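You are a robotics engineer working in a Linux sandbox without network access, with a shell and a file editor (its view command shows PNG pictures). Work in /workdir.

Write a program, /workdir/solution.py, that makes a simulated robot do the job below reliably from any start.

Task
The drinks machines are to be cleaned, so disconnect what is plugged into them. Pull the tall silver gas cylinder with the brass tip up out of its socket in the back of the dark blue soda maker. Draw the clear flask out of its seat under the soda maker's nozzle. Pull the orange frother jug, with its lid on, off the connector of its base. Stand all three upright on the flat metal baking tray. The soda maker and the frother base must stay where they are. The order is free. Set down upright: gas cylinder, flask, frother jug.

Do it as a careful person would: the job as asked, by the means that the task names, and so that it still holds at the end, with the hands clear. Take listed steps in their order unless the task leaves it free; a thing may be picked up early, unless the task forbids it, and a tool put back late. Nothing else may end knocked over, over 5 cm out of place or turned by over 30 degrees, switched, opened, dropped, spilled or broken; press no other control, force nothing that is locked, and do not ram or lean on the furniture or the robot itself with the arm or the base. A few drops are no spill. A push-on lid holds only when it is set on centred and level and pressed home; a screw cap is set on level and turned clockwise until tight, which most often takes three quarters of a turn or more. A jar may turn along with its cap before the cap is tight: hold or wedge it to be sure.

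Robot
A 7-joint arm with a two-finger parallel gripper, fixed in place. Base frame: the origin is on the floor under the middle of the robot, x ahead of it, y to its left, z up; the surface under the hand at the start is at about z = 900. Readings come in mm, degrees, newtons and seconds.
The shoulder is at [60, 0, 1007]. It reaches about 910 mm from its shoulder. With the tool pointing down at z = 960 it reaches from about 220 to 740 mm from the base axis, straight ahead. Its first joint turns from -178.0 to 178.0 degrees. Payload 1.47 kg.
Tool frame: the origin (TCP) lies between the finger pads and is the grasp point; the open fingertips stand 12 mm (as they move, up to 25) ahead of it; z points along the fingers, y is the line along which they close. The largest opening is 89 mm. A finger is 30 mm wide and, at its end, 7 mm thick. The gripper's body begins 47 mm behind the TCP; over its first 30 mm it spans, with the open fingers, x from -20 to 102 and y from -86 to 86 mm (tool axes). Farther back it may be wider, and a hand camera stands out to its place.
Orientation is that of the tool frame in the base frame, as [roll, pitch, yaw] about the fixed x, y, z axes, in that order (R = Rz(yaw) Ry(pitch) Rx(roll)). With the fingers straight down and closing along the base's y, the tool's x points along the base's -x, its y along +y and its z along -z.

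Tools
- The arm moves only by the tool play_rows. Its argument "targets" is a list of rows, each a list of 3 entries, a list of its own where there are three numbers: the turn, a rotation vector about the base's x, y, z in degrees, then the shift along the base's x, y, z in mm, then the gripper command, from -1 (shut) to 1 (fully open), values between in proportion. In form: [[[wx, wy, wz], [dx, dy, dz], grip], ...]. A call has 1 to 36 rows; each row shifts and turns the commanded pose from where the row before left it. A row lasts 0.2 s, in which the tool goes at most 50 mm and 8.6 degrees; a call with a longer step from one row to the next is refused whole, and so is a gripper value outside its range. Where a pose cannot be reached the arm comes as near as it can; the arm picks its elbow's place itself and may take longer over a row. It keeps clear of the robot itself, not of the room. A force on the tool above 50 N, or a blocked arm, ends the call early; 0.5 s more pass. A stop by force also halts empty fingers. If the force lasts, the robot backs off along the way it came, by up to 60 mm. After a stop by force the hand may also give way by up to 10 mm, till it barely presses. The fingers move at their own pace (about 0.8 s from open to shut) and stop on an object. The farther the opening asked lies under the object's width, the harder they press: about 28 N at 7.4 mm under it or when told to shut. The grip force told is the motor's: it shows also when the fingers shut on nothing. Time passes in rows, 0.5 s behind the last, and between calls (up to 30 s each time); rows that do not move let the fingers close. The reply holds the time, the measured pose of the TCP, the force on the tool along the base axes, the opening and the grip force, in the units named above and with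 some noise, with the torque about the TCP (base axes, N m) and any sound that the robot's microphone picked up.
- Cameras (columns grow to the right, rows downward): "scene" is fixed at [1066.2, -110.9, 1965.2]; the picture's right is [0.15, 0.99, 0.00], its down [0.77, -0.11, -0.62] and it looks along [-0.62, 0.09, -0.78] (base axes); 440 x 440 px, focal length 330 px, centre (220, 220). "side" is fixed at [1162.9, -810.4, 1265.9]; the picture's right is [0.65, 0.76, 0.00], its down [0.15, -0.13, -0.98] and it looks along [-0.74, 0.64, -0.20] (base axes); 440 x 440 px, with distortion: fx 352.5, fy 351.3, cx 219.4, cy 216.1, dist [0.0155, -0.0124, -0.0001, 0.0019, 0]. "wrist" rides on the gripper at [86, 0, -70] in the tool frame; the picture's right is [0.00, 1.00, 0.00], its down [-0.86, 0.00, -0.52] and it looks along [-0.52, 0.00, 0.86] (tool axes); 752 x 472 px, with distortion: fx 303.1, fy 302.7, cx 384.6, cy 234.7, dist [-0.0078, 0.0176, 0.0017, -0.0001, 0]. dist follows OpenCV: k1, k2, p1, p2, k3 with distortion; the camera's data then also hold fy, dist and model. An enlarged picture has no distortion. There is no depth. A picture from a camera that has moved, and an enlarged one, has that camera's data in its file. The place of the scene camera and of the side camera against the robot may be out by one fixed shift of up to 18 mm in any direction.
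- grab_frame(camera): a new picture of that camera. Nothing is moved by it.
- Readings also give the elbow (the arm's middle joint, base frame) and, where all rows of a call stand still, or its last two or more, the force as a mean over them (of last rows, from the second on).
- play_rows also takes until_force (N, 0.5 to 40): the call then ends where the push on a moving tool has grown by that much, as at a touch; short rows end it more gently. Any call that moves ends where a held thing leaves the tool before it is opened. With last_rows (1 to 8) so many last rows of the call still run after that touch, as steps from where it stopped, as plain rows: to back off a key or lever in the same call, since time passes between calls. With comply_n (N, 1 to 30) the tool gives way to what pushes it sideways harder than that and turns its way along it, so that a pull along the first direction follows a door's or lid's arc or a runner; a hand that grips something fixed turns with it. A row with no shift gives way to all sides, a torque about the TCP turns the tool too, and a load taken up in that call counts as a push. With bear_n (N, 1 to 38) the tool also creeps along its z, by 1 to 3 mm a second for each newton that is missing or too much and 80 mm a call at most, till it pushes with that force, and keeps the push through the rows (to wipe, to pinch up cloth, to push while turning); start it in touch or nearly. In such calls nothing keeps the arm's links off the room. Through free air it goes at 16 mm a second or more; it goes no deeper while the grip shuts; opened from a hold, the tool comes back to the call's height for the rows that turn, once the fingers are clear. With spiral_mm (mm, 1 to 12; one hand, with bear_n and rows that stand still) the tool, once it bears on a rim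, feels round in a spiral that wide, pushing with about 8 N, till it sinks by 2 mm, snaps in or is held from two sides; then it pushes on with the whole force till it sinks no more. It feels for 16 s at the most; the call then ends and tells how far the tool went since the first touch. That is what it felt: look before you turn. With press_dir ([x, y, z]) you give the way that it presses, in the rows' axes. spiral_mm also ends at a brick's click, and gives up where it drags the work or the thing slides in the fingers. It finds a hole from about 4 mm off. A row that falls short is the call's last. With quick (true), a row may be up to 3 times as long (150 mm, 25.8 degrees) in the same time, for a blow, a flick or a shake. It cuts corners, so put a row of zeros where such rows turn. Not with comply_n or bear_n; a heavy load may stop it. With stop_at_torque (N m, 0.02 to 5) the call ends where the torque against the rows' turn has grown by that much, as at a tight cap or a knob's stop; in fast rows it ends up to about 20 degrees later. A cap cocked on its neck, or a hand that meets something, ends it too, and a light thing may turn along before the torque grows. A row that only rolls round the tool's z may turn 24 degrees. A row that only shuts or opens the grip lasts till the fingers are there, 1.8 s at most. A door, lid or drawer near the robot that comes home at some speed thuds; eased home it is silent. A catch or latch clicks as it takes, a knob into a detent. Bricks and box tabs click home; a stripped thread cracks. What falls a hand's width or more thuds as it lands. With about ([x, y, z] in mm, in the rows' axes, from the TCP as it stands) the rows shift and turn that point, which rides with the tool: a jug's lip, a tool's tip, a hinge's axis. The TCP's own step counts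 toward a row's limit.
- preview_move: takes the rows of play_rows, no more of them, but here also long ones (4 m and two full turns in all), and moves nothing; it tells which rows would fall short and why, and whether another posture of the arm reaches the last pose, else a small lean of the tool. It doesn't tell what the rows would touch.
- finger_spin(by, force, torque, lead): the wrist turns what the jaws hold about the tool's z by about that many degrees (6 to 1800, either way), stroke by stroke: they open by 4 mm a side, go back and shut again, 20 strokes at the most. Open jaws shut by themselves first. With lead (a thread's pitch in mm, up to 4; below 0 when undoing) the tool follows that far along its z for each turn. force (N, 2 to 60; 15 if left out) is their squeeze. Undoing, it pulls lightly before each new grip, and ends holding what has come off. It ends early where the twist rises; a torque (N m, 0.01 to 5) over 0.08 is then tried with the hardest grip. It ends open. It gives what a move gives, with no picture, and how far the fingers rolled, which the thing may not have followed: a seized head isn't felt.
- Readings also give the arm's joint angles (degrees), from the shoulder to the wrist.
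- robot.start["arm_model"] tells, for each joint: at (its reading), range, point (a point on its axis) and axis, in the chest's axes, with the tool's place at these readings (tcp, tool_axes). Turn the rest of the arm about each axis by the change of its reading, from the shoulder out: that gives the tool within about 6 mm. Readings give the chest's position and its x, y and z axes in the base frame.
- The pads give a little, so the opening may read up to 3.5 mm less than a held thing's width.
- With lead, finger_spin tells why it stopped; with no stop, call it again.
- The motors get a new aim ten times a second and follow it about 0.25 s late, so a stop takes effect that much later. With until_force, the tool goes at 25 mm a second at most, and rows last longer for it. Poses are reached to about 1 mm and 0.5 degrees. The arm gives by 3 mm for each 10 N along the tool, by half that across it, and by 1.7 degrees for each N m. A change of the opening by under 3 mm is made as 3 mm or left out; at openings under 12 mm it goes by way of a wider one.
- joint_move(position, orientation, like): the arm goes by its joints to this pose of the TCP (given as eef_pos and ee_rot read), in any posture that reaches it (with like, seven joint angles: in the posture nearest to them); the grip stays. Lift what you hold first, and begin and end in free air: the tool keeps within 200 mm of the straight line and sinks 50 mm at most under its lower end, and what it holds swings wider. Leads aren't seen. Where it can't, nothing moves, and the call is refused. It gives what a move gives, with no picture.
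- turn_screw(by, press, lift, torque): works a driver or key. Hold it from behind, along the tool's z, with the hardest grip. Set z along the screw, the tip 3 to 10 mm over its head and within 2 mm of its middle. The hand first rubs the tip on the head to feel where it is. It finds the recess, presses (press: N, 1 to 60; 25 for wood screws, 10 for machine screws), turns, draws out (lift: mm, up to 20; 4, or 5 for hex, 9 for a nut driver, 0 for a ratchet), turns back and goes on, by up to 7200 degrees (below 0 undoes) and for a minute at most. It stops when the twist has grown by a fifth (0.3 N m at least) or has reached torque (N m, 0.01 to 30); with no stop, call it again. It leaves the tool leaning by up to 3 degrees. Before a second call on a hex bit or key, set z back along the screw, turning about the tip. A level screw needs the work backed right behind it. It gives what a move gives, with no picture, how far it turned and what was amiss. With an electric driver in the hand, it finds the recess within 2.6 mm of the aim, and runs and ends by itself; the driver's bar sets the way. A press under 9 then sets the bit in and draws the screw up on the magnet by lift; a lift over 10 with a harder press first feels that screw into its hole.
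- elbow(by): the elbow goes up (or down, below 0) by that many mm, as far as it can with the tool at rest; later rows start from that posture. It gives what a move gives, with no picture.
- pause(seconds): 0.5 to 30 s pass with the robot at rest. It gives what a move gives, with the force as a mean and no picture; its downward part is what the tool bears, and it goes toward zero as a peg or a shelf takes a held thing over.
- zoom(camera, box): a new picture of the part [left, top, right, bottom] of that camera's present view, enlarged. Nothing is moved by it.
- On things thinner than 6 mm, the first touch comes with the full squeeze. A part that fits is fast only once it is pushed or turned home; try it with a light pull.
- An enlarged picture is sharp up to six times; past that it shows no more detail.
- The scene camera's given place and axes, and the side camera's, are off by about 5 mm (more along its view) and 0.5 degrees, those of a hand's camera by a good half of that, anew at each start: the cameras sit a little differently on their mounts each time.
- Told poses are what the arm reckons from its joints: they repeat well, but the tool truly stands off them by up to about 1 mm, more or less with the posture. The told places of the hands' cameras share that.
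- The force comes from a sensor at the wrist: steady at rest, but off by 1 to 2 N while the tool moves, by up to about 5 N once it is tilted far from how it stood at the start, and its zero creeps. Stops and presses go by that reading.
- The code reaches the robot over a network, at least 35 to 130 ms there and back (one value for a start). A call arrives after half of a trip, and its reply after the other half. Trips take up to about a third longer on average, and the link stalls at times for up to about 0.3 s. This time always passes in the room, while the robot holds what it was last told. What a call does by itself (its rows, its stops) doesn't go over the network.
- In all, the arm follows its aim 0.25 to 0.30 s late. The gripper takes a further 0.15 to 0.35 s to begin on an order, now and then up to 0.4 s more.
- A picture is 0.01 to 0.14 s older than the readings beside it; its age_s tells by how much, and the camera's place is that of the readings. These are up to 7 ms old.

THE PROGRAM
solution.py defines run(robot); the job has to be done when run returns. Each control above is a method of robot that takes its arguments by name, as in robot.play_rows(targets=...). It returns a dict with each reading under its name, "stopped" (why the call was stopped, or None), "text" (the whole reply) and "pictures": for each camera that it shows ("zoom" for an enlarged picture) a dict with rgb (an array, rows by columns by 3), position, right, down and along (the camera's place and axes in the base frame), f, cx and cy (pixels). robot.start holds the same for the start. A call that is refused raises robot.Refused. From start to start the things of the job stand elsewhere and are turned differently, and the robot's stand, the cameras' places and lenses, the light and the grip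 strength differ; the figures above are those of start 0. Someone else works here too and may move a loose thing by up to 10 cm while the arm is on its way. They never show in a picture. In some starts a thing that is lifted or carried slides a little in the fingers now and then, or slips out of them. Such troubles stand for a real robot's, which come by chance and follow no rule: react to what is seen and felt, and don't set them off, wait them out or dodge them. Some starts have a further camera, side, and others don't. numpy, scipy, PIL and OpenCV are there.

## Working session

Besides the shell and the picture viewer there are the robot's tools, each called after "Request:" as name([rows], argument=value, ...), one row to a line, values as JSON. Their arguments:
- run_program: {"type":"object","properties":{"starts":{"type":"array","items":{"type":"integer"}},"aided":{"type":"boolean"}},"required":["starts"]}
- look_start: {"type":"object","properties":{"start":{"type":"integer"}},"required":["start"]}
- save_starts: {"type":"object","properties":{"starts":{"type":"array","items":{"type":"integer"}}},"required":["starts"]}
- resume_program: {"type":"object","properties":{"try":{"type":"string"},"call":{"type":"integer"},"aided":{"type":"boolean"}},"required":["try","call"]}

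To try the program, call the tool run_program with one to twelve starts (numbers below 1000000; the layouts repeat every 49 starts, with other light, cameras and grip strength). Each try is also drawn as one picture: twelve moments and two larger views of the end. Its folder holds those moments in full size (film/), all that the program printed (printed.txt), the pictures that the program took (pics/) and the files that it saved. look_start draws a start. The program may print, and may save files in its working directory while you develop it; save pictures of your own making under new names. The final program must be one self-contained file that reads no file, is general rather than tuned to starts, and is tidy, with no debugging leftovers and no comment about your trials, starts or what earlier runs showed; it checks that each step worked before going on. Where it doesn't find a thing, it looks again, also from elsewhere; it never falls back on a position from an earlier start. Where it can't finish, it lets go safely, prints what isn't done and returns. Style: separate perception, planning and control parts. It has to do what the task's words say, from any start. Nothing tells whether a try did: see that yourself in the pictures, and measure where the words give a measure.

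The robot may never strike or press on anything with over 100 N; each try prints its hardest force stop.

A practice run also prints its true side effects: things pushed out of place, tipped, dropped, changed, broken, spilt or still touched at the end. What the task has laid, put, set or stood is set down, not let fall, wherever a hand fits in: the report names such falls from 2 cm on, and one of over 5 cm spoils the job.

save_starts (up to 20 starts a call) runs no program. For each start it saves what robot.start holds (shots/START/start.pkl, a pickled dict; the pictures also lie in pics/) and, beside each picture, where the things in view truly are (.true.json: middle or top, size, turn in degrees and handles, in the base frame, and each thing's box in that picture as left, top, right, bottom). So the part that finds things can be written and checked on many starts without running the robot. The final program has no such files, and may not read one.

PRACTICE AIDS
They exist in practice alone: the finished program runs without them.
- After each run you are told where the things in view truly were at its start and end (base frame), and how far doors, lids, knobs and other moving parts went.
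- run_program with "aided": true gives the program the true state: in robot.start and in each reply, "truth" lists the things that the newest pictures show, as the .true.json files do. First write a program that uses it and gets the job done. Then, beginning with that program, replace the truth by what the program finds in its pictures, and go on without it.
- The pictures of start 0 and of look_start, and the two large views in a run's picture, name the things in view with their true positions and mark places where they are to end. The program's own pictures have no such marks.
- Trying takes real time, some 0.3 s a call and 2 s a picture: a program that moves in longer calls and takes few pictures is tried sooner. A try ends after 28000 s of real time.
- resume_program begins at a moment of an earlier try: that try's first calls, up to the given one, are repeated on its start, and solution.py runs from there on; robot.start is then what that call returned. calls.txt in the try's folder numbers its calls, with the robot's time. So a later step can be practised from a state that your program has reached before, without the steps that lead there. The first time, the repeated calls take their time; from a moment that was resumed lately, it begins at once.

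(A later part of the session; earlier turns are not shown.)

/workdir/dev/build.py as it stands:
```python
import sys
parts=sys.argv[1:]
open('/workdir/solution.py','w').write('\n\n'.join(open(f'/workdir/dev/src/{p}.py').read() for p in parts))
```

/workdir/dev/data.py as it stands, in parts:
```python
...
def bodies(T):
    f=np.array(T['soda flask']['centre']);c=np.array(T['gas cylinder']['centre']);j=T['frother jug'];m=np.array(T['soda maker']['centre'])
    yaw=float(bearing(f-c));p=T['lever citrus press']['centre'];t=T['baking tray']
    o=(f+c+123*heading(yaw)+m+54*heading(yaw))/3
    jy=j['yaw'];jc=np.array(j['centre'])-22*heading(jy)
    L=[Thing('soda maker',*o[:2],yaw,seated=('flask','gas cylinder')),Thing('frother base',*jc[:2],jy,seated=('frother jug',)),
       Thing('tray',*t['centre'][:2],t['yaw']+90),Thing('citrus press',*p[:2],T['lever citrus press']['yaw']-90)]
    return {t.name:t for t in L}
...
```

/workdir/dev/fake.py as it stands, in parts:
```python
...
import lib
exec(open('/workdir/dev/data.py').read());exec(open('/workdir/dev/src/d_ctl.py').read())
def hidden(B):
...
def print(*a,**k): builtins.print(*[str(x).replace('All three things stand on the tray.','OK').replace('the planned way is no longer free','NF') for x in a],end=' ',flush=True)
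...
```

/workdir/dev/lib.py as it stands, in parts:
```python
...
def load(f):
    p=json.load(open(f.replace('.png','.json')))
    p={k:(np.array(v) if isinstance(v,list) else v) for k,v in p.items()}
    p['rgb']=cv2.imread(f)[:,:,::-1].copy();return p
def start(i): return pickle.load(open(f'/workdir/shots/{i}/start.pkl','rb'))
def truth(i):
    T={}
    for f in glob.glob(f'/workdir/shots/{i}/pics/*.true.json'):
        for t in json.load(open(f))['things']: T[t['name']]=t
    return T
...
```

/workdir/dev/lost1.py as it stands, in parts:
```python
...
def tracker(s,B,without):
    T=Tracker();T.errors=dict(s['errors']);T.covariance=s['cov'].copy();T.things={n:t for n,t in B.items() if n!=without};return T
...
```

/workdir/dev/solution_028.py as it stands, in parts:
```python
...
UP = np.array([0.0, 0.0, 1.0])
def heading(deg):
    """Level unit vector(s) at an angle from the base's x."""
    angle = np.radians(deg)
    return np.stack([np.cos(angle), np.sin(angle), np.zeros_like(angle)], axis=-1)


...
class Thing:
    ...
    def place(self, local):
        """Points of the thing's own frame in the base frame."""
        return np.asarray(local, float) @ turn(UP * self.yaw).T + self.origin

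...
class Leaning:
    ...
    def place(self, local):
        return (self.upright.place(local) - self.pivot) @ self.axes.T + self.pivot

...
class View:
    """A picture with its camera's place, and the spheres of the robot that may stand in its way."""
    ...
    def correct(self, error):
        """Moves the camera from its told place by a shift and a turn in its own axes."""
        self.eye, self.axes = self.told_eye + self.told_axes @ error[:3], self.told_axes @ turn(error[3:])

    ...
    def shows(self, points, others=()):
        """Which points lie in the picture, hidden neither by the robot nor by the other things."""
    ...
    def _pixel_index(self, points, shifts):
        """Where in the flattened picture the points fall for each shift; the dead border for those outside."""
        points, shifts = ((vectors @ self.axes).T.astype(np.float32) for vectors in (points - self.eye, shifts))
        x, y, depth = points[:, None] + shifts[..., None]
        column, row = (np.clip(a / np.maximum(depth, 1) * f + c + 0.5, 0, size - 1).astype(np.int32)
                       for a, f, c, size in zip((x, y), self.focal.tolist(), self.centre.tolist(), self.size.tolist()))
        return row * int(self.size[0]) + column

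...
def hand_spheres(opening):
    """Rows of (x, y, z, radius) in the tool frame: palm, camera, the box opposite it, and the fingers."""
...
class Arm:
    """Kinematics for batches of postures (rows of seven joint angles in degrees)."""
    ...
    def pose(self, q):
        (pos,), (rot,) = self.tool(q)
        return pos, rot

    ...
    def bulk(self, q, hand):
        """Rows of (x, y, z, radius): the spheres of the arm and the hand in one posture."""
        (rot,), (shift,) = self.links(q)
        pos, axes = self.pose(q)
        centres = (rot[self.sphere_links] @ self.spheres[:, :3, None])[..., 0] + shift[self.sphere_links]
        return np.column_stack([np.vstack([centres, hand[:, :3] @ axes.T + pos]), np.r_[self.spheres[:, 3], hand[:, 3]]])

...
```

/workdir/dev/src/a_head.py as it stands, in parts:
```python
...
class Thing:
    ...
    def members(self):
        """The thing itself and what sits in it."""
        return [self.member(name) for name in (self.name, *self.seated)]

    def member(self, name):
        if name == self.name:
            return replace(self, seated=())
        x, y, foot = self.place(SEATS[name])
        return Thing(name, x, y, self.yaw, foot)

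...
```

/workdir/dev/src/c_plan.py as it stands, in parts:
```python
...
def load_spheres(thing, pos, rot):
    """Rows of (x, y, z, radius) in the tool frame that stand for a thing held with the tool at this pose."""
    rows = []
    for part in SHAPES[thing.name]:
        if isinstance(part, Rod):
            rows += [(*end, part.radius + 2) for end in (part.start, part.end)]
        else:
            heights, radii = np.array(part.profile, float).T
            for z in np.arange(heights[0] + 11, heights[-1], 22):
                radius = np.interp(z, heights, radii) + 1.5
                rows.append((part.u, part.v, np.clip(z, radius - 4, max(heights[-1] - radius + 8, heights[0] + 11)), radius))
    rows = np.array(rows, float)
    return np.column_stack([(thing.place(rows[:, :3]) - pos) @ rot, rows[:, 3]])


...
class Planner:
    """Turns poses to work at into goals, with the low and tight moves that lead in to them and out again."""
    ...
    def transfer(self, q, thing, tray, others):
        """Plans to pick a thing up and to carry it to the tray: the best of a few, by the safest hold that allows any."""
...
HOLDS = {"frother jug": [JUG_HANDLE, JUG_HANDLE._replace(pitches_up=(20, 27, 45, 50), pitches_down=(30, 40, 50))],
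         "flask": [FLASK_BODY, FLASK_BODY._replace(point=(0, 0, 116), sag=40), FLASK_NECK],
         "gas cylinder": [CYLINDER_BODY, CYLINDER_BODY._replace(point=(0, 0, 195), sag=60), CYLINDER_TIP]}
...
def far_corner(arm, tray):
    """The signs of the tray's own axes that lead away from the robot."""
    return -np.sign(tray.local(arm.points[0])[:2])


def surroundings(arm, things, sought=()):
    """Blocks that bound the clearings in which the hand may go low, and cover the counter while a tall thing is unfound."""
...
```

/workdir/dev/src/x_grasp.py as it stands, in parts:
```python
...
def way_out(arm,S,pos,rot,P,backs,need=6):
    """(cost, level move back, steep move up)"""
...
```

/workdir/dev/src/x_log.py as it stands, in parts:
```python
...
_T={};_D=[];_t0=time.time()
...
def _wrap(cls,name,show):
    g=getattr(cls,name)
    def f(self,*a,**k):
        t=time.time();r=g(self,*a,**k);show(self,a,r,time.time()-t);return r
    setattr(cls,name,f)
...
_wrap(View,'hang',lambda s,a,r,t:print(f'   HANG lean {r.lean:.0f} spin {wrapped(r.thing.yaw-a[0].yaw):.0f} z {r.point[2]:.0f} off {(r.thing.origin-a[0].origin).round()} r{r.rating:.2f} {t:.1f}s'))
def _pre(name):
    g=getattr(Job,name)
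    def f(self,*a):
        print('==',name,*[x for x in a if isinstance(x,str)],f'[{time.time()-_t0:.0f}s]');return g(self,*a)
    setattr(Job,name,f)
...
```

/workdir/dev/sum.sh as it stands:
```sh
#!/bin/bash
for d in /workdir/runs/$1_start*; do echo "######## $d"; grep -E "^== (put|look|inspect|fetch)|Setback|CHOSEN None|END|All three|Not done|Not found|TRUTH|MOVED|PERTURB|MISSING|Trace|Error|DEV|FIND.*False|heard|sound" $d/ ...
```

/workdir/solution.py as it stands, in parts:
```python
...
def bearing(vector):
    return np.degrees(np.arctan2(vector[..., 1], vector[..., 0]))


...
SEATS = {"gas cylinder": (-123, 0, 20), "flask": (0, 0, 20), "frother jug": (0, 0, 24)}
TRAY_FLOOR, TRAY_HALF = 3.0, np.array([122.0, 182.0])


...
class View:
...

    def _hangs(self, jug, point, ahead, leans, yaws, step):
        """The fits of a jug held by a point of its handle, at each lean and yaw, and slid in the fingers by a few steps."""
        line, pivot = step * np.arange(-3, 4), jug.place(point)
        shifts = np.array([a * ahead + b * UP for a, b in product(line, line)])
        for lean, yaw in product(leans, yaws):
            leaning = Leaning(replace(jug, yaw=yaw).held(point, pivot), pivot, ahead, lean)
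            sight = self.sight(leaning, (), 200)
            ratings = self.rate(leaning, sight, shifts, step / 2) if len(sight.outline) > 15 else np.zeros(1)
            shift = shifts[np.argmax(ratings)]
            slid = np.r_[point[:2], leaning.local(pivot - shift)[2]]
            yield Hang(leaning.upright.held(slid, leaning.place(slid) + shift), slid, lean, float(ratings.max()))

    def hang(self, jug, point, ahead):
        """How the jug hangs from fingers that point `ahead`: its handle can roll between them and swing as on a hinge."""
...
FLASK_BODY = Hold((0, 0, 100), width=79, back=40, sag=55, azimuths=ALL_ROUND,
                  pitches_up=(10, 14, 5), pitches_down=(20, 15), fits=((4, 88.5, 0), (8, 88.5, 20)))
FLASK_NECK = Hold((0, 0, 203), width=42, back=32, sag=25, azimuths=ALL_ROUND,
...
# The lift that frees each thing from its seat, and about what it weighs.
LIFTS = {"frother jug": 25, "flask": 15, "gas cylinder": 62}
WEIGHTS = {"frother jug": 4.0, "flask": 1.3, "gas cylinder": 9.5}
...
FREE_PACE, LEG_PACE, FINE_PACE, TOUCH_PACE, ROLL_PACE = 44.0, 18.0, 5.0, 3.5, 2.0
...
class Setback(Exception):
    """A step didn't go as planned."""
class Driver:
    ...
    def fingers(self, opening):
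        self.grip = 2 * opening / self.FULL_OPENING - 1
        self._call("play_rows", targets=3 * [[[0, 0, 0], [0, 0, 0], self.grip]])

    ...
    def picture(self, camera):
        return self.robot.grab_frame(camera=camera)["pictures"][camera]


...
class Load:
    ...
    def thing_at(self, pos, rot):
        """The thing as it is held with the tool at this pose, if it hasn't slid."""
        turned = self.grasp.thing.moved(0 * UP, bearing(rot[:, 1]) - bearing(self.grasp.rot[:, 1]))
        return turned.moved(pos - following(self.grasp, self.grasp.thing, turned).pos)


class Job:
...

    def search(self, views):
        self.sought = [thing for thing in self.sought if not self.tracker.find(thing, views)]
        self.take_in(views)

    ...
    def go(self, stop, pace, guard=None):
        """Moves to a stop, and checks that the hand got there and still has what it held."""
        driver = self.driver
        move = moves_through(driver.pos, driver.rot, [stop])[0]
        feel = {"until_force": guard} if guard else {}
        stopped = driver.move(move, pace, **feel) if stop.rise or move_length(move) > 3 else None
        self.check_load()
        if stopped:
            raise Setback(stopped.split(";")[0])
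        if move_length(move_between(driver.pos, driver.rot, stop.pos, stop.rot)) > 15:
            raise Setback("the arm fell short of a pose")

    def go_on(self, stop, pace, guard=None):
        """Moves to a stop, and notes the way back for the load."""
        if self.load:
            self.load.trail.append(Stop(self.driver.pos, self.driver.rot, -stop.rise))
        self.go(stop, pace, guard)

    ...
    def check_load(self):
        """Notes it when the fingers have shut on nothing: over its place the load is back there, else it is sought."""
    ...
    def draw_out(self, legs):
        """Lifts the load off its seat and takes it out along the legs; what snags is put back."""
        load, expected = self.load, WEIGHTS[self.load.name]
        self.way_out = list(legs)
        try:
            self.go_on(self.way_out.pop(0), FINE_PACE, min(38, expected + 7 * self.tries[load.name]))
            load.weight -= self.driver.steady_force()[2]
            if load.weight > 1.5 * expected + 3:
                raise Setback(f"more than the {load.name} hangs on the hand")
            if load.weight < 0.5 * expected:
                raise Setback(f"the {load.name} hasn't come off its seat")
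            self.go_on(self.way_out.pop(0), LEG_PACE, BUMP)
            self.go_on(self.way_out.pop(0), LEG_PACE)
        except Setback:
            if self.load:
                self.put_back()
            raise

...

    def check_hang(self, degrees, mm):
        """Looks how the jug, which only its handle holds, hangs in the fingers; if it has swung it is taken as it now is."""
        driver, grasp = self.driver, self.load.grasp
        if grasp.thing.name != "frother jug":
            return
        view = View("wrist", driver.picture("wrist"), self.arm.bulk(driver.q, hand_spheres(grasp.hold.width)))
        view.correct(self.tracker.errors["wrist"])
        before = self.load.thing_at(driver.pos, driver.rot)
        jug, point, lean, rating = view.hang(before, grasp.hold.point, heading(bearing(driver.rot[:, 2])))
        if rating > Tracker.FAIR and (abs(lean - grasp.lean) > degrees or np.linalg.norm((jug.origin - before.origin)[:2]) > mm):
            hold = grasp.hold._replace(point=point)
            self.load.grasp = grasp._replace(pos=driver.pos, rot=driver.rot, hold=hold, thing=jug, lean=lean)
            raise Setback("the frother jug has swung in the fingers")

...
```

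```bash
cd /workdir && cat > dev/ring_test.py <<'EOF'
import sys,pickle;sys.path.insert(0,'/workdir/dev')
from solution_028 import *
FILL=130
def sunk(self,flask):
    grey=self.smooth.mean(axis=2)+8
    lines=np.minimum(1-grey/cv2.morphologyEx(grey,cv2.MORPH_CLOSE,np.ones((13,1))),0.3)
    lines=cv2.GaussianBlur(lines,(0,0),2.0);lines[[0,-1]]=lines[:,[0,-1]]=0
    ring=flask.place(UP*FILL+40*heading(np.arange(0,360,3.0)))
    ring=ring[self.shows(ring)]
    if len(ring)<10: return 0,0
    shifts=np.array(list(product(range(-6,7,2),range(-6,7,2),range(-28,7))),float)
    r=lines.ravel()[self._pixel_index(ring,shifts)].mean(axis=1)
    return -shifts[r.argmax(),2],r.max()
D=pickle.load(open('/workdir/dev/ring.pkl','rb'));rng=np.random.default_rng(0);R={}
for o in D:
    v=View('wrist',{**o['picture'],'rgb':cv2.imdecode(o['picture']['rgb'],1)},o['spheres'][:0] if o['load'] else o['spheres']);v.correct(o['error'])
    arm=Arm(o['start']);v.robot_spheres=arm.bulk(o['q'],hand_spheres(80))
    pos,rot=arm.pose(o['q'])
    if np.linalg.norm((pos-o['centre'])[:2])>18: continue
    s=rng.uniform(0,18);foot=o['centre']-[0,0,108]+np.r_[rng.normal(0,2,2),s]
    e,r=sunk(v,Thing('flask',foot[0],foot[1],0,foot[2]))
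    R.setdefault(('up' if v.eye[2]>pos[2] else 'down','held' if o['load'] else 'seated','neck' if pos[2]-o['centre'][2]>60 else 'body'),[]).append((e-s,r,o['f'],o['tilt']))
for k,L in R.items():
    E=np.array([l[:2] for l in L]);print(k,len(L),'err pct',np.percentile(E[:,0],[0,5,50,95,100]).round(1),'rating',np.percentile(E[:,1],[0,5,50,100]).round(2))
    print('    ',[(l[2][:3]+l[2][9:],round(l[0]),round(float(l[1]),2),l[3]) for l in L if abs(l[0])>4.5][:14])
EOF
python3 dev/ring_test.py
```

```text
('up', 'seated', 'body') 42 err pct [-1.2  0.3  1.6  8.1  9. ] rating [0.07 0.08 0.1  0.12]
     [('01812', 6, 0.11, 0), ('02016', 8, 0.1, 0), ('02115', 5, 0.09, 0), ('02124', 5, 0.11, 0), ('02125', 8, 0.11, 0), ('02127', 8, 0.11, 0), ('02128', 5, 0.11, 0), ('02256', 8, 0.09, 0), ('02263', 8, 0.1, 0), ('02267', 9, 0.1, 0), ('02934', 7, 0.09, 0)]
('up', 'held', 'body') 119 err pct [-2.2 -1.   1.5  9.1 11.5] rating [0.08 0.09 0.12 0.15]
     [('01812', 8, 0.11, 0), ('01812', 7, 0.1, 0), ('01812', 9, 0.1, 0), ('0199', 7, 0.1, 3), ('02014', 6, 0.11, 4), ('02014', 8, 0.08, 4), ('02018', 6, 0.11, 1), ('02018', 10, 0.1, 0), ('02019', 5, 0.12, 2), ('02019', 11, 0.11, 2), ('02019', 10, 0.09, 2), ('0206', 10, 0.12, 0), ('02115', 5, 0.11, 0), ('02119', 7, 0.12, 1)]
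('down', 'seated', 'body') 14 err pct [ 3.6  3.6  6.6 10.1 10.3] rating [0.06 0.07 0.08 0.1 ]
     [('0193', 6, 0.07, 0), ('0197', 7, 0.09, 0), ('0200', 7, 0.06, 0), ('02013', 5, 0.08, 0), ('02017', 7, 0.08, 0), ('02126', 8, 0.07, 0), ('02129', 10, 0.08, 0), ('02262', 7, 0.08, 0), ('02266', 5, 0.08, 0), ('026100', 10, 0.08, 0), ('026106', 6, 0.1, 0)]
('down', 'held', 'body') 41 err pct [-3.6 -1.9  5.   9.8 10.9] rating [0.09 0.09 0.11 0.16]
     [('0188', 5, 0.11, 0), ('0193', 9, 0.1, 2), ('0197', 5, 0.12, 0), ('02011', 6, 0.11, 0), ('02011', 5, 0.12, 0), ('02011', 5, 0.11, 0), ('02011', 5, 0.12, 0), ('02013', 9, 0.1, 0), ('02013', 5, 0.1, 0), ('02013', 6, 0.1, 0), ('02017', 8, 0.14, 0), ('02017', 8, 0.14, 0), ('02126', 10, 0.1, 0), ('02126', 9, 0.1, 0)]
('up', 'seated', 'neck') 4 err pct [12.5 12.5 13.2 22.  23.4] rating [0.02 0.03 0.08 0.09]
     [('01910', 14, 0.08, 0), ('02121', 13, 0.09, 0), ('02121', 13, 0.07, 0), ('02256', 23, 0.02, 0)]
('up', 'held', 'neck') 7 err pct [ 2.7  3.   7.4 16.7 16.8] rating [0.07 0.07 0.08 0.08]
     [('01910', 12, 0.07, 0), ('02121', 17, 0.08, 1), ('02121', 5, 0.07, 1), ('02121', 7, 0.08, 1), ('02121', 17, 0.08, 1)]
```

```bash
cd /workdir && sed -i 's/product(range(-6,7,2),range(-6,7,2),range(-28,7))/product([0],[0],range(-28,7))/; s/rng.normal(0,2,2)/rng.normal(0,1.2,2)/' dev/ring_test.py && python3 dev/ring_test.py
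```

```text
('up', 'seated', 'body') 42 err pct [-2.3 -1.3  1.7  3.5  4.1] rating [0.05 0.06 0.08 0.11]
     []
('up', 'held', 'body') 119 err pct [-3.5 -1.5  0.9  3.3  4.5] rating [0.07 0.08 0.1  0.14]
     [('02019', 5, 0.09, 2)]
('down', 'seated', 'body') 14 err pct [ 6.4  6.5  8.4 13.1 13.3] rating [0.05 0.06 0.07 0.08]
     [('0188', 7, 0.06, 0), ('0193', 7, 0.07, 0), ('0193', 6, 0.06, 0), ('0197', 8, 0.07, 0), ('0200', 11, 0.05, 0), ('02011', 8, 0.07, 0), ('02013', 8, 0.07, 0), ('02017', 8, 0.06, 0), ('02126', 10, 0.06, 0), ('02129', 13, 0.06, 0), ('02262', 10, 0.07, 0), ('02266', 10, 0.07, 0), ('026100', 13, 0.07, 0), ('026106', 9, 0.08, 0)]
('down', 'held', 'body') 41 err pct [-1.9  0.4  7.7 12.2 12.9] rating [0.05 0.08 0.1  0.15]
     [('0188', 7, 0.1, 0), ('0188', 7, 0.1, 0), ('0188', 6, 0.1, 0), ('0193', 7, 0.08, 2), ('0197', 6, 0.11, 0), ('0197', 8, 0.11, 0), ('0197', 8, 0.1, 0), ('02011', 8, 0.1, 0), ('02011', 7, 0.1, 0), ('02011', 7, 0.1, 0), ('02011', 8, 0.11, 0), ('02013', 11, 0.09, 0), ('02013', 8, 0.09, 0), ('02013', 9, 0.09, 0)]
('up', 'seated', 'neck') 4 err pct [ 1.7  2.1  8.6 18.4 19.4] rating [0.02 0.02 0.07 0.08]
     [('02121', 5, 0.08, 0), ('02121', 13, 0.07, 0), ('02256', 19, 0.02, 0)]
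('up', 'held', 'neck') 7 err pct [-3.3 -2.7  0.9 10.1 10.8] rating [0.06 0.06 0.07 0.08]
     [('02121', 11, 0.08, 1), ('02121', 7, 0.07, 1), ('02121', 9, 0.08, 1)]
```

```bash
cd /workdir && python3 - <<'EOF'
import re
def sub(path, old, new):
    s=open(path).read(); assert s.count(old)==1,(path,old,s.count(old)); open(path,'w').write(s.replace(old,new))
A,B,C,D=('dev/src/'+n+'.py' for n in ('a_head','b_see','c_plan','d_ctl'))
sub(A,'TRAY_FLOOR, TRAY_HALF = 3.0, np.array([122.0, 182.0])\n',
 'TRAY_FLOOR, TRAY_HALF = 3.0, np.array([122.0, 182.0])\n'
 '# The dark line round the flask, and the height of the rim of its seat.\n'
 'FILL_LINE, FLASK_RIM = 130 * UP + 40 * heading(np.arange(0, 360, 3)), 6.0\n')
sub(B,'''    def _hangs(self,''','''    def sunk(self, flask):
        """How far the flask's fill line seems to lie under the place where it should be."""
        grey = self.smooth.mean(axis=2) + 8
        lines = cv2.GaussianBlur(np.minimum(1 - grey / cv2.morphologyEx(grey, cv2.MORPH_CLOSE, np.ones((13, 1))), 0.3), (0, 0), 2)
        lines[[0, -1]] = lines[:, [0, -1]] = 0
        ring, depths = flask.place(FILL_LINE), np.arange(-6, 37)
        return depths[np.argmax(lines.ravel()[self._pixel_index(ring[self.shows(ring)], -depths[:, None] * UP)].sum(axis=1))]

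    def _hangs(self,''')
sub(C,'pitches_up=(10, 14, 5), pitches_down=(20, 15), fits=((4, 88.5, 0), (8, 88.5, 20)))',
      'pitches_up=(10, 14, 5), pitches_down=(20, 15), fits=((0, 88.5, 0), (4, 88.5, 60), (8, 88.5, 130)))')
sub(C,'"flask": 15,','"flask": 21,')
sub(D,'''        self.check_load()
        if stopped:
            raise Setback(stopped.split(";")[0])
        if move_length''','''        if stopped and self.load:
            driver.fingers(0)
        self.check_load()
        if stopped:
            raise Setback(stopped.split(";")[0])
        if move_length''')
sub(D,'''        try:
            self.go_on(self.way_out.pop(0), FINE_PACE, min(38, expected + 7 * self.tries[load.name]))
''','''        try:
            sunk = self.flask_sunk()
            self.go_on(self.way_out.pop(0), FINE_PACE, min(38, expected + 7 * self.tries[load.name]))
''')
sub(D,'''                raise Setback(f"the {load.name} hasn't come off its seat")
''','''                raise Setback(f"the {load.name} hasn't come off its seat")
            if self.flask_sunk() - sunk > LIFTS["flask"] - FLASK_RIM - 3:
                raise Setback("the flask has slid down too far to clear its seat")
''')
sub(D,'''    def check_hang(self, degrees, mm):
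        """Looks how the jug, which only its handle holds, hangs in the fingers; if it has swung it is taken as it now is."""
        driver, grasp = self.driver, self.load.grasp
        if grasp.thing.name != "frother jug":
            return
        view = View("wrist", driver.picture("wrist"), self.arm.bulk(driver.q, hand_spheres(grasp.hold.width)))
        view.correct(self.tracker.errors["wrist"])
        before = self.load.thing_at(driver.pos, driver.rot)
        jug, point, lean, rating = view.hang(before, grasp.hold.point, heading(bearing(driver.rot[:, 2])))
''','''    def flask_sunk(self):
        """How low a held flask seems to sit in the fingers. It is too light for a snag at its foot to be felt in time."""
        if self.load.name != "flask" or self.tries["flask"] > self.TRIES - 3:
            return 0
        return self.load_view().sunk(self.load.thing_at(self.driver.pos, self.driver.rot))

    def check_hang(self, degrees, mm):
        """Looks how the jug, which only its handle holds, hangs in the fingers; if it has swung it is taken as it now is."""
        driver, grasp = self.driver, self.load.grasp
        if grasp.thing.name != "frother jug":
            return
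        before = self.load.thing_at(driver.pos, driver.rot)
        jug, point, lean, rating = self.load_view().hang(before, grasp.hold.point, heading(bearing(driver.rot[:, 2])))
''')
sub(D,'''    def search(self, views):''','''    def load_view(self):
        """A view from the hand in which the load isn't taken for a part of the robot."""
        view = View("wrist", self.driver.picture("wrist"), self.arm.bulk(self.driver.q, hand_spheres(self.load.grasp.hold.width)))
        view.correct(self.tracker.errors["wrist"])
        return view

    def search(self, views):''')
EOF
python3 dev/build.py a_head b_see c_plan d_ctl && awk 'length>130' solution.py; ls -t dev/*.py | head -30 | tr '\n' ' '; echo; cat dev/fake.py | head -60
```

```text
dev/ring_test.py dev/ring_cal.py dev/ring_data.py dev/creep.py dev/peek.py dev/solution_028.py dev/data.py dev/held.py dev/replay.py dev/t_first.py dev/lean2.py dev/lean.py dev/mkresume.py dev/shot.py dev/jugtab2.py dev/fake.py dev/elb.py dev/juglast.py dev/lost1.py dev/rate2.py dev/rate1.py dev/jug5.py dev/jugfeas.py dev/hard3.py dev/hard2.py dev/feas5.py dev/hard.py dev/jugtab.py dev/feas4.py dev/feas3.py 
"""Kinematic stand-in robot with a truth-fed tracker: tests plans and control logic offline."""
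import sys,os,time; sys.path.insert(0,'/workdir/dev')
import lib
exec(open('/workdir/dev/data.py').read());exec(open('/workdir/dev/src/d_ctl.py').read())
def hidden(B):
    ox,oy=B['frother base'].x-510,B['frother base'].y-500;p=B['citrus press'];t=B['tray']
    return [prism(820+ox,275+oy,0,0,0,125,900,1080),prism(680+ox,483+oy,0,10,0,55,900,1050),prism(335+ox,900+oy,0,30,485,0,900,1013),prism(385+ox,610+oy,0,25,25,0,900,990),
      prism(520+ox,770+oy,0,0,0,100,900,1060),prism(680+ox,-120+oy,0,0,50,38,900,995),prism(620+ox,85+oy,0,0,0,88,900,920),prism(t.x,t.y,t.yaw,135,195,0,880,900)]
class Fake:
    class Refused(Exception): pass
    def __init__(s,i):
        st=lib.start(i);s.start={**st,'pictures':{}};s.arm=Arm(st);s.q=np.array(st['joint angles']);s.w=st['gripper_width'];s.t=0;s.job=None
        s.B=bodies(lib.truth(i));s.hid=hidden(s.B);s.sp=Space(s.arm,[],[],hand_spheres(40));s.rng=np.random.default_rng(i);s.reset()
        s.start['eef_pos'],s.start['ee_rot']=s.reply()['eef_pos'],s.reply()['ee_rot']
    def reset(s): s.held=0;s.dist=0;s.mh=99;s.mk=99
    def reply(s,stopped=None):
        pos,rot=s.arm.pose(s.q);L=s.job and s.job.load;f=0
        if L:
            foot=L.grasp.thing.foot+pos[2]-L.grasp.pos[2];f=-WEIGHTS[L.name]+4*max(0,903-foot)
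        return {'joint angles':s.q,'eef_pos':pos,'ee_rot':Rotation.from_matrix(rot).as_euler('xyz',degrees=True),'ft_force':[0,0,f],'gripper_width':s.w,'stopped':stopped}
    def tick(s,t,d=0):
        s.t+=t
        if s.job.load: s.held+=t;s.dist+=d
    def do(s,mv):
        J=s.job;hand=loaded_hand(J.load.grasp,False) if J.load else hand_spheres(s.w);n=1 if mv[6] else int(move_length(mv)//25)+1
        A=Space(s.arm,s.hid,s.hid,hand);K=Space(s.arm,prisms_of(J.obstacles()),[],hand)
        for k in range(n):
            q,part,_=s.sp.sweep(s.q,mv/n,-999,10)
            if part[0]<1 and not mv[6]: q=s.arm.solve(s.q,s.arm.pose(s.q)[0]+mv[:3]/n,turn(mv[3:6]/n)@s.arm.pose(s.q)[1],8)[0]
            s.q=q[0];s.mk=min(s.mk,K.clearance(s.q)[0])
            if not(J.load and s.reply()['ft_force'][2]>-99 and J.load.grasp.thing.foot+s.arm.pose(s.q)[0][2]-J.load.grasp.pos[2]<925): 
                c=A.clearance(s.q)[0]
                if c<s.mh:
                    s.mh=c;s.who=''
                    if c<15: k=np.argmin([Space(s.arm,[h],[h],hand).clearance(s.q)[0] for h in s.hid]);s.who=f'({"spinner glassjug rail plug bowl glasses plate tray".split()[k]},{"arm" if Space(s.arm,[s.hid[k]],[],hand).clearance(s.q)[0]<c+.1 else "hand"},{"L" if J.load else ""}{s.arm.pose(s.q)[0].round().astype(int).tolist()})'
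        pos,rot=s.arm.pose(s.q);s.q=s.arm.solve(s.q+s.rng.normal(0,0.4,7)*(move_length(mv)>60),pos,rot)[0][0]
    def play_rows(s,targets,until_force=None):
        mv=np.r_[np.sum([r[1] for r in targets],axis=0),np.sum([r[0] for r in targets],axis=0),0].astype(float);g=targets[-1][2];stopped=None;L=s.job.load
        if not mv.any(): s.w=(g+1)*44.5 if g>-1 else s.job._grasp.hold.width
        else:
            if L and until_force and mv[2]<0:
                room=L.grasp.thing.foot+s.arm.pose(s.q)[0][2]-L.grasp.pos[2]-903
                if -mv[2]>room: mv*=room/-mv[2];stopped='force'
            s.do(mv)
        s.tick(0.7+max(0.2*len(targets),np.linalg.norm(mv[:3])/25 if until_force else 0),np.linalg.norm(mv[:3]));return s.reply(stopped)
    def elbow(s,by): s.do(np.r_[np.zeros(6),by-np.sign(by)*s.rng.uniform(3.5,5.3)]);s.tick(2.5);return s.reply()
    def pause(s,seconds): s.tick(1.1);return s.reply()
class J(Job):
    def search(s,views):
        s.driver.robot.job=s;s.sought=[];s.tracker.handle_rating=1
        for b in s.driver.robot.B.values(): s.tracker.put(b,0.5,0.3);s.tracker.close_views[b.name]=0 if os.environ.get('LOOK') else 2
        s.take_in([])
    def watch(s,cameras=0):
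        s.driver.robot.tick(2)
        for n in s.tracker.things: s.tracker.close_views[n]+=np.linalg.norm(s.tracker.things[n].origin-s.driver.pos)<520
        return []
    def grip(s,g): s._grasp=g;super().grip(g)
    def fetch(s,n):
        s.driver.robot.reset();s._t=time.time();super().fetch(n);s._p=time.time()-s._t
    def deliver(s):
```

```bash
cd /workdir && sed -n 60,100p dev/fake.py; ls shots | tr '\n' ' '; cat > dev/flask_plan.py <<'EOF'
import sys,os,time; sys.path.insert(0,'/workdir/dev')
import lib
exec(open('/workdir/dev/data.py').read())
if os.environ.get('OLD'):
    LIFTS['flask']=15;HOLDS['flask'][:2]=[h._replace(fits=((4,88.5,0),(8,88.5,20))) for h in HOLDS['flask'][:2]]
for i in map(int,sys.argv[1:]):
    st=lib.start(i);arm=Arm(st);B=bodies(lib.truth(i));P=Planner(arm,np.random.default_rng(0))
    B['frother base']=replace(B['frother base'],seated=());tray=B['tray']
    jug=Thing('frother jug',*tray.place([*(far_corner(arm,tray)*(-20,112)),0])[:2],100,903)
    P.blocks=surroundings(arm,B);things=[m for t in B.values() for m in t.members() if m.name not in('tray','flask')]+[jug]
    t=time.time();r=P.transfer(np.array(st['joint angles']),B['soda maker'].member('flask'),tray,things)
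    if r:
        w=r[0].work;print(f"{i}:z{w.hold.point[2]} a{(w.thing.place(w.hold.point)-w.pos)@w.rot[:,2]:.0f} p{np.degrees(np.arcsin(-w.rot[2,2])):.0f}{'' if w.rot[2,0]>0 else 'dn'} c{r[0].cost:.0f}/{r[1].cost:.0f} {time.time()-t:.0f}s",end='; ',flush=True)
    else: print(i,'NONE',end='; ',flush=True)
EOF
S=$(ls shots | sort -n | awk '$1<30' | tr '\n' ' '); (OLD=1 OMP_NUM_THREADS=1 timeout 560 python3 dev/flask_plan.py $S > dev/fp_old.txt 2>&1 &) ; OMP_NUM_THREADS=1 timeout 560 python3 dev/flask_plan.py $S > dev/fp_new.txt 2>&1; sleep 5; echo; cat dev/fp_old.txt; echo; echo; cat dev/fp_new.txt
```

```text
    def deliver(s):
        L=s.load;r=s.driver.robot;t=time.time();super().deliver();w=L.grasp
        if not s.load: print(f'| {L.name[-4:]} z{w.hold.point[2]} o{w.opening} rel{wrapped(bearing(w.rot[:,2])-w.thing.yaw):.0f} p{np.degrees(np.arcsin(-w.rot[2,2])):.0f}{"" if w.rot[2,0]>0 else "dn"} {r.held:.0f}s {r.dist:.0f}mm h{r.mh:.0f}{r.who} k{r.mk:.0f} [{s._p:.0f}+{time.time()-t:.0f}]',end=' ')
_tr=Planner.transfer
def tr(s,*a):
    r=_tr(s,*a)
    if r: print(f'<{r[0].cost:.0f}+{r[1].cost:.0f}>')
    return r
Planner.transfer=tr
_sf=Planner.still_free
def sf(s,q,plan,things,hand):
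    r=_sf(s,q,plan,things,hand)
    if not r:
        mv=moves_through(*s.arm.pose(q),plan.way+plan.legs);F=s.free_space(things,hand);L=s.leg_space(things,hand,False)
        for k,m in enumerate(mv):
            if not m.any(): continue
            sp,mg=(F,MARGIN) if k<len(plan.way) else (L,LEG_MARGIN);q0=q;q,part,_=sp.sweep(q,m,mg,4.5)
            if part[0]<1: print(f'\n   NF move {k}/{len(plan.way)} {m.round().astype(int).tolist()} part {part[0]} room {sp.clearance(q0)[0]:.1f}->{sp.clearance(q)[0]:.1f} free-part {sp.sweep(q0,m,-99)[1][0]} q{q[0].round().astype(int).tolist()} gain {s.arm.elbow(q)[2][0]:.2f}\n');break
    return r
Planner.still_free=sf
import builtins
def print(*a,**k): builtins.print(*[str(x).replace('All three things stand on the tray.','OK').replace('the planned way is no longer free','NF') for x in a],end=' ',flush=True)
if __name__=='__main__':
    for i in map(int,sys.argv[1:]):
        print(f'{i:2d}');J(Fake(i)).run();builtins.print()
0 1 10 11 12 13 14 15 16 17 18 19 2 20 21 22 24 25 26 27 28 29 3 4 5 6 7 8 9 
0:z100 a4 p10 c340/483 20s; 1:z100 a4 p14 c335/595 24s; 2:z100 a4 p14 c562/448 19s; 3:z100 a4 p14 c432/549 31s; 4:z100 a4 p10 c416/339 23s; 5:z100 a4 p10 c354/286 18s; 6:z100 a4 p14 c388/446 27s; 7:z100 a8 p14 c706/367 25s; 8:z116 a4 p20dn c565/394 82s; 

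0 NONE; 1 NONE; 2 NONE; 3 NONE; 4 NONE; 5 NONE; 6 NONE; 7 NONE; 8 NONE; 9 NONE; 10 NONE; 11 NONE; 12 NONE; 13 NONE; 14 NONE; 15 NONE; 16 NONE; 17 NONE; 18 NONE; 19 NONE; 20 NONE; 21 NONE; 22 NONE; 24 NONE; 25 NONE; 26 NONE; 27 NONE; 28 NONE; 29 NONE; 
```

```bash
cd /workdir && python3 - <<'EOF'
def sub(path, old, new):
    s=open(path).read(); assert s.count(old)==1,(path,old,s.count(old)); open(path,'w').write(s.replace(old,new))
C,D='dev/src/c_plan.py','dev/src/d_ctl.py'
sub(C,'np.clip(z, radius - 4, max(heights[-1] - radius + 8, heights[0] + 11))','np.clip(z, radius - 4, heights[-1] - radius + 8)')
sub(C,'"flask": 21,','"flask": 20,')
sub(D,'FLASK_RIM - 3','FLASK_RIM - 2')
EOF
pkill -f flask_plan; S=$(ls shots | sort -n | awk '$1<30'); A=$(echo "$S" | awk 'NR%2' | tr '\n' ' '); B=$(echo "$S" | awk 'NR%2==0' | tr '\n' ' ')
(OMP_NUM_THREADS=1 timeout 570 python3 dev/flask_plan.py $A > dev/fp_a.txt 2>&1 &) ; OMP_NUM_THREADS=1 timeout 570 python3 dev/flask_plan.py $B > dev/fp_b.txt 2>&1; while pgrep -f flask_plan.py >/dev/null && [ $SECONDS -lt 572 ]; do sleep 2; done; cat dev/fp_old.txt; echo; echo; cat dev/fp_a.txt; echo; cat dev/fp_b.txt
```

```text
0:z100 a4 p10 c340/483 20s; 1:z100 a4 p14 c335/595 24s; 2:z100 a4 p14 c562/448 19s; 3:z100 a4 p14 c432/549 31s; 4:z100 a4 p10 c416/339 23s; 5:z100 a4 p10 c354/286 18s; 6:z100 a4 p14 c388/446 27s; 7:z100 a8 p14 c706/367 25s; 8:z116 a4 p20dn c565/394 82s; 9:z100 a4 p10 c543/474 31s; 

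0:z100 a4 p10 c493/437 24s; 2:z100 a4 p14 c614/422 31s; 4:z100 a0 p10 c592/314 26s; 6:z100 a0 p10 c652/448 35s; 8:z116 a4 p10 c731/469 99s; 10:z100 a4 p14 c606/417 24s; 12:z100 a0 p10 c413/338 22s; 14:z100 a4 p10 c452/354 16s; 16:z100 a0 p10 c707/387 21s; 18:z100 a4 p10 c432/273 20s; 20:z100 a0 p10 c406/504 17s; 22:z100 a0 p10 c460/452 32s; 
1:z100 a0 p10 c389/373 13s; 3:z100 a8 p20dn c586/833 25s; 5:z100 a0 p10 c380/276 22s; 7:z100 a4 p5 c680/474 24s; 9:z100 a0 p10 c762/436 34s; 11:z100 a4 p15dn c601/492 27s; 13:z100 a4 p14 c1111/435 41s; 15:z100 a0 p10 c456/420 25s; 17:z100 a0 p10 c549/365 24s; 19:z100 a0 p10 c477/650 32s; 21:z203 a7 p-0 c465/376 51s; 24:z100 a0 p10 c572/303 25s; 26:z100 a4 p10 c717/425 27s; 28:z100 a0 p10 c520/396 20s; 
```

```bash
cd /workdir && pkill -f flask_plan; python3 - <<'EOF'
s=open('dev/src/x_log.py').read()
if "View,'sunk'" not in s:
    s=s.replace("def _pre(name):","""def _sunk(s,a,r,t):
    c=_T.get('soda flask',{}).get('centre',[0,0,0]);print(f'   SUNK {r} true {a[0].foot+108-c[2]:.0f}')
_wrap(View,'sunk',_sunk)
def _pre(name):""")
    open('dev/src/x_log.py','w').write(s)
EOF
sed -i 's/|heard|sound"/|heard|sound|SUNK"/' dev/sum.sh; python3 dev/build.py a_head b_see c_plan d_ctl x_log && python3 -m py_compile solution.py
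```

```text
(no output)
```

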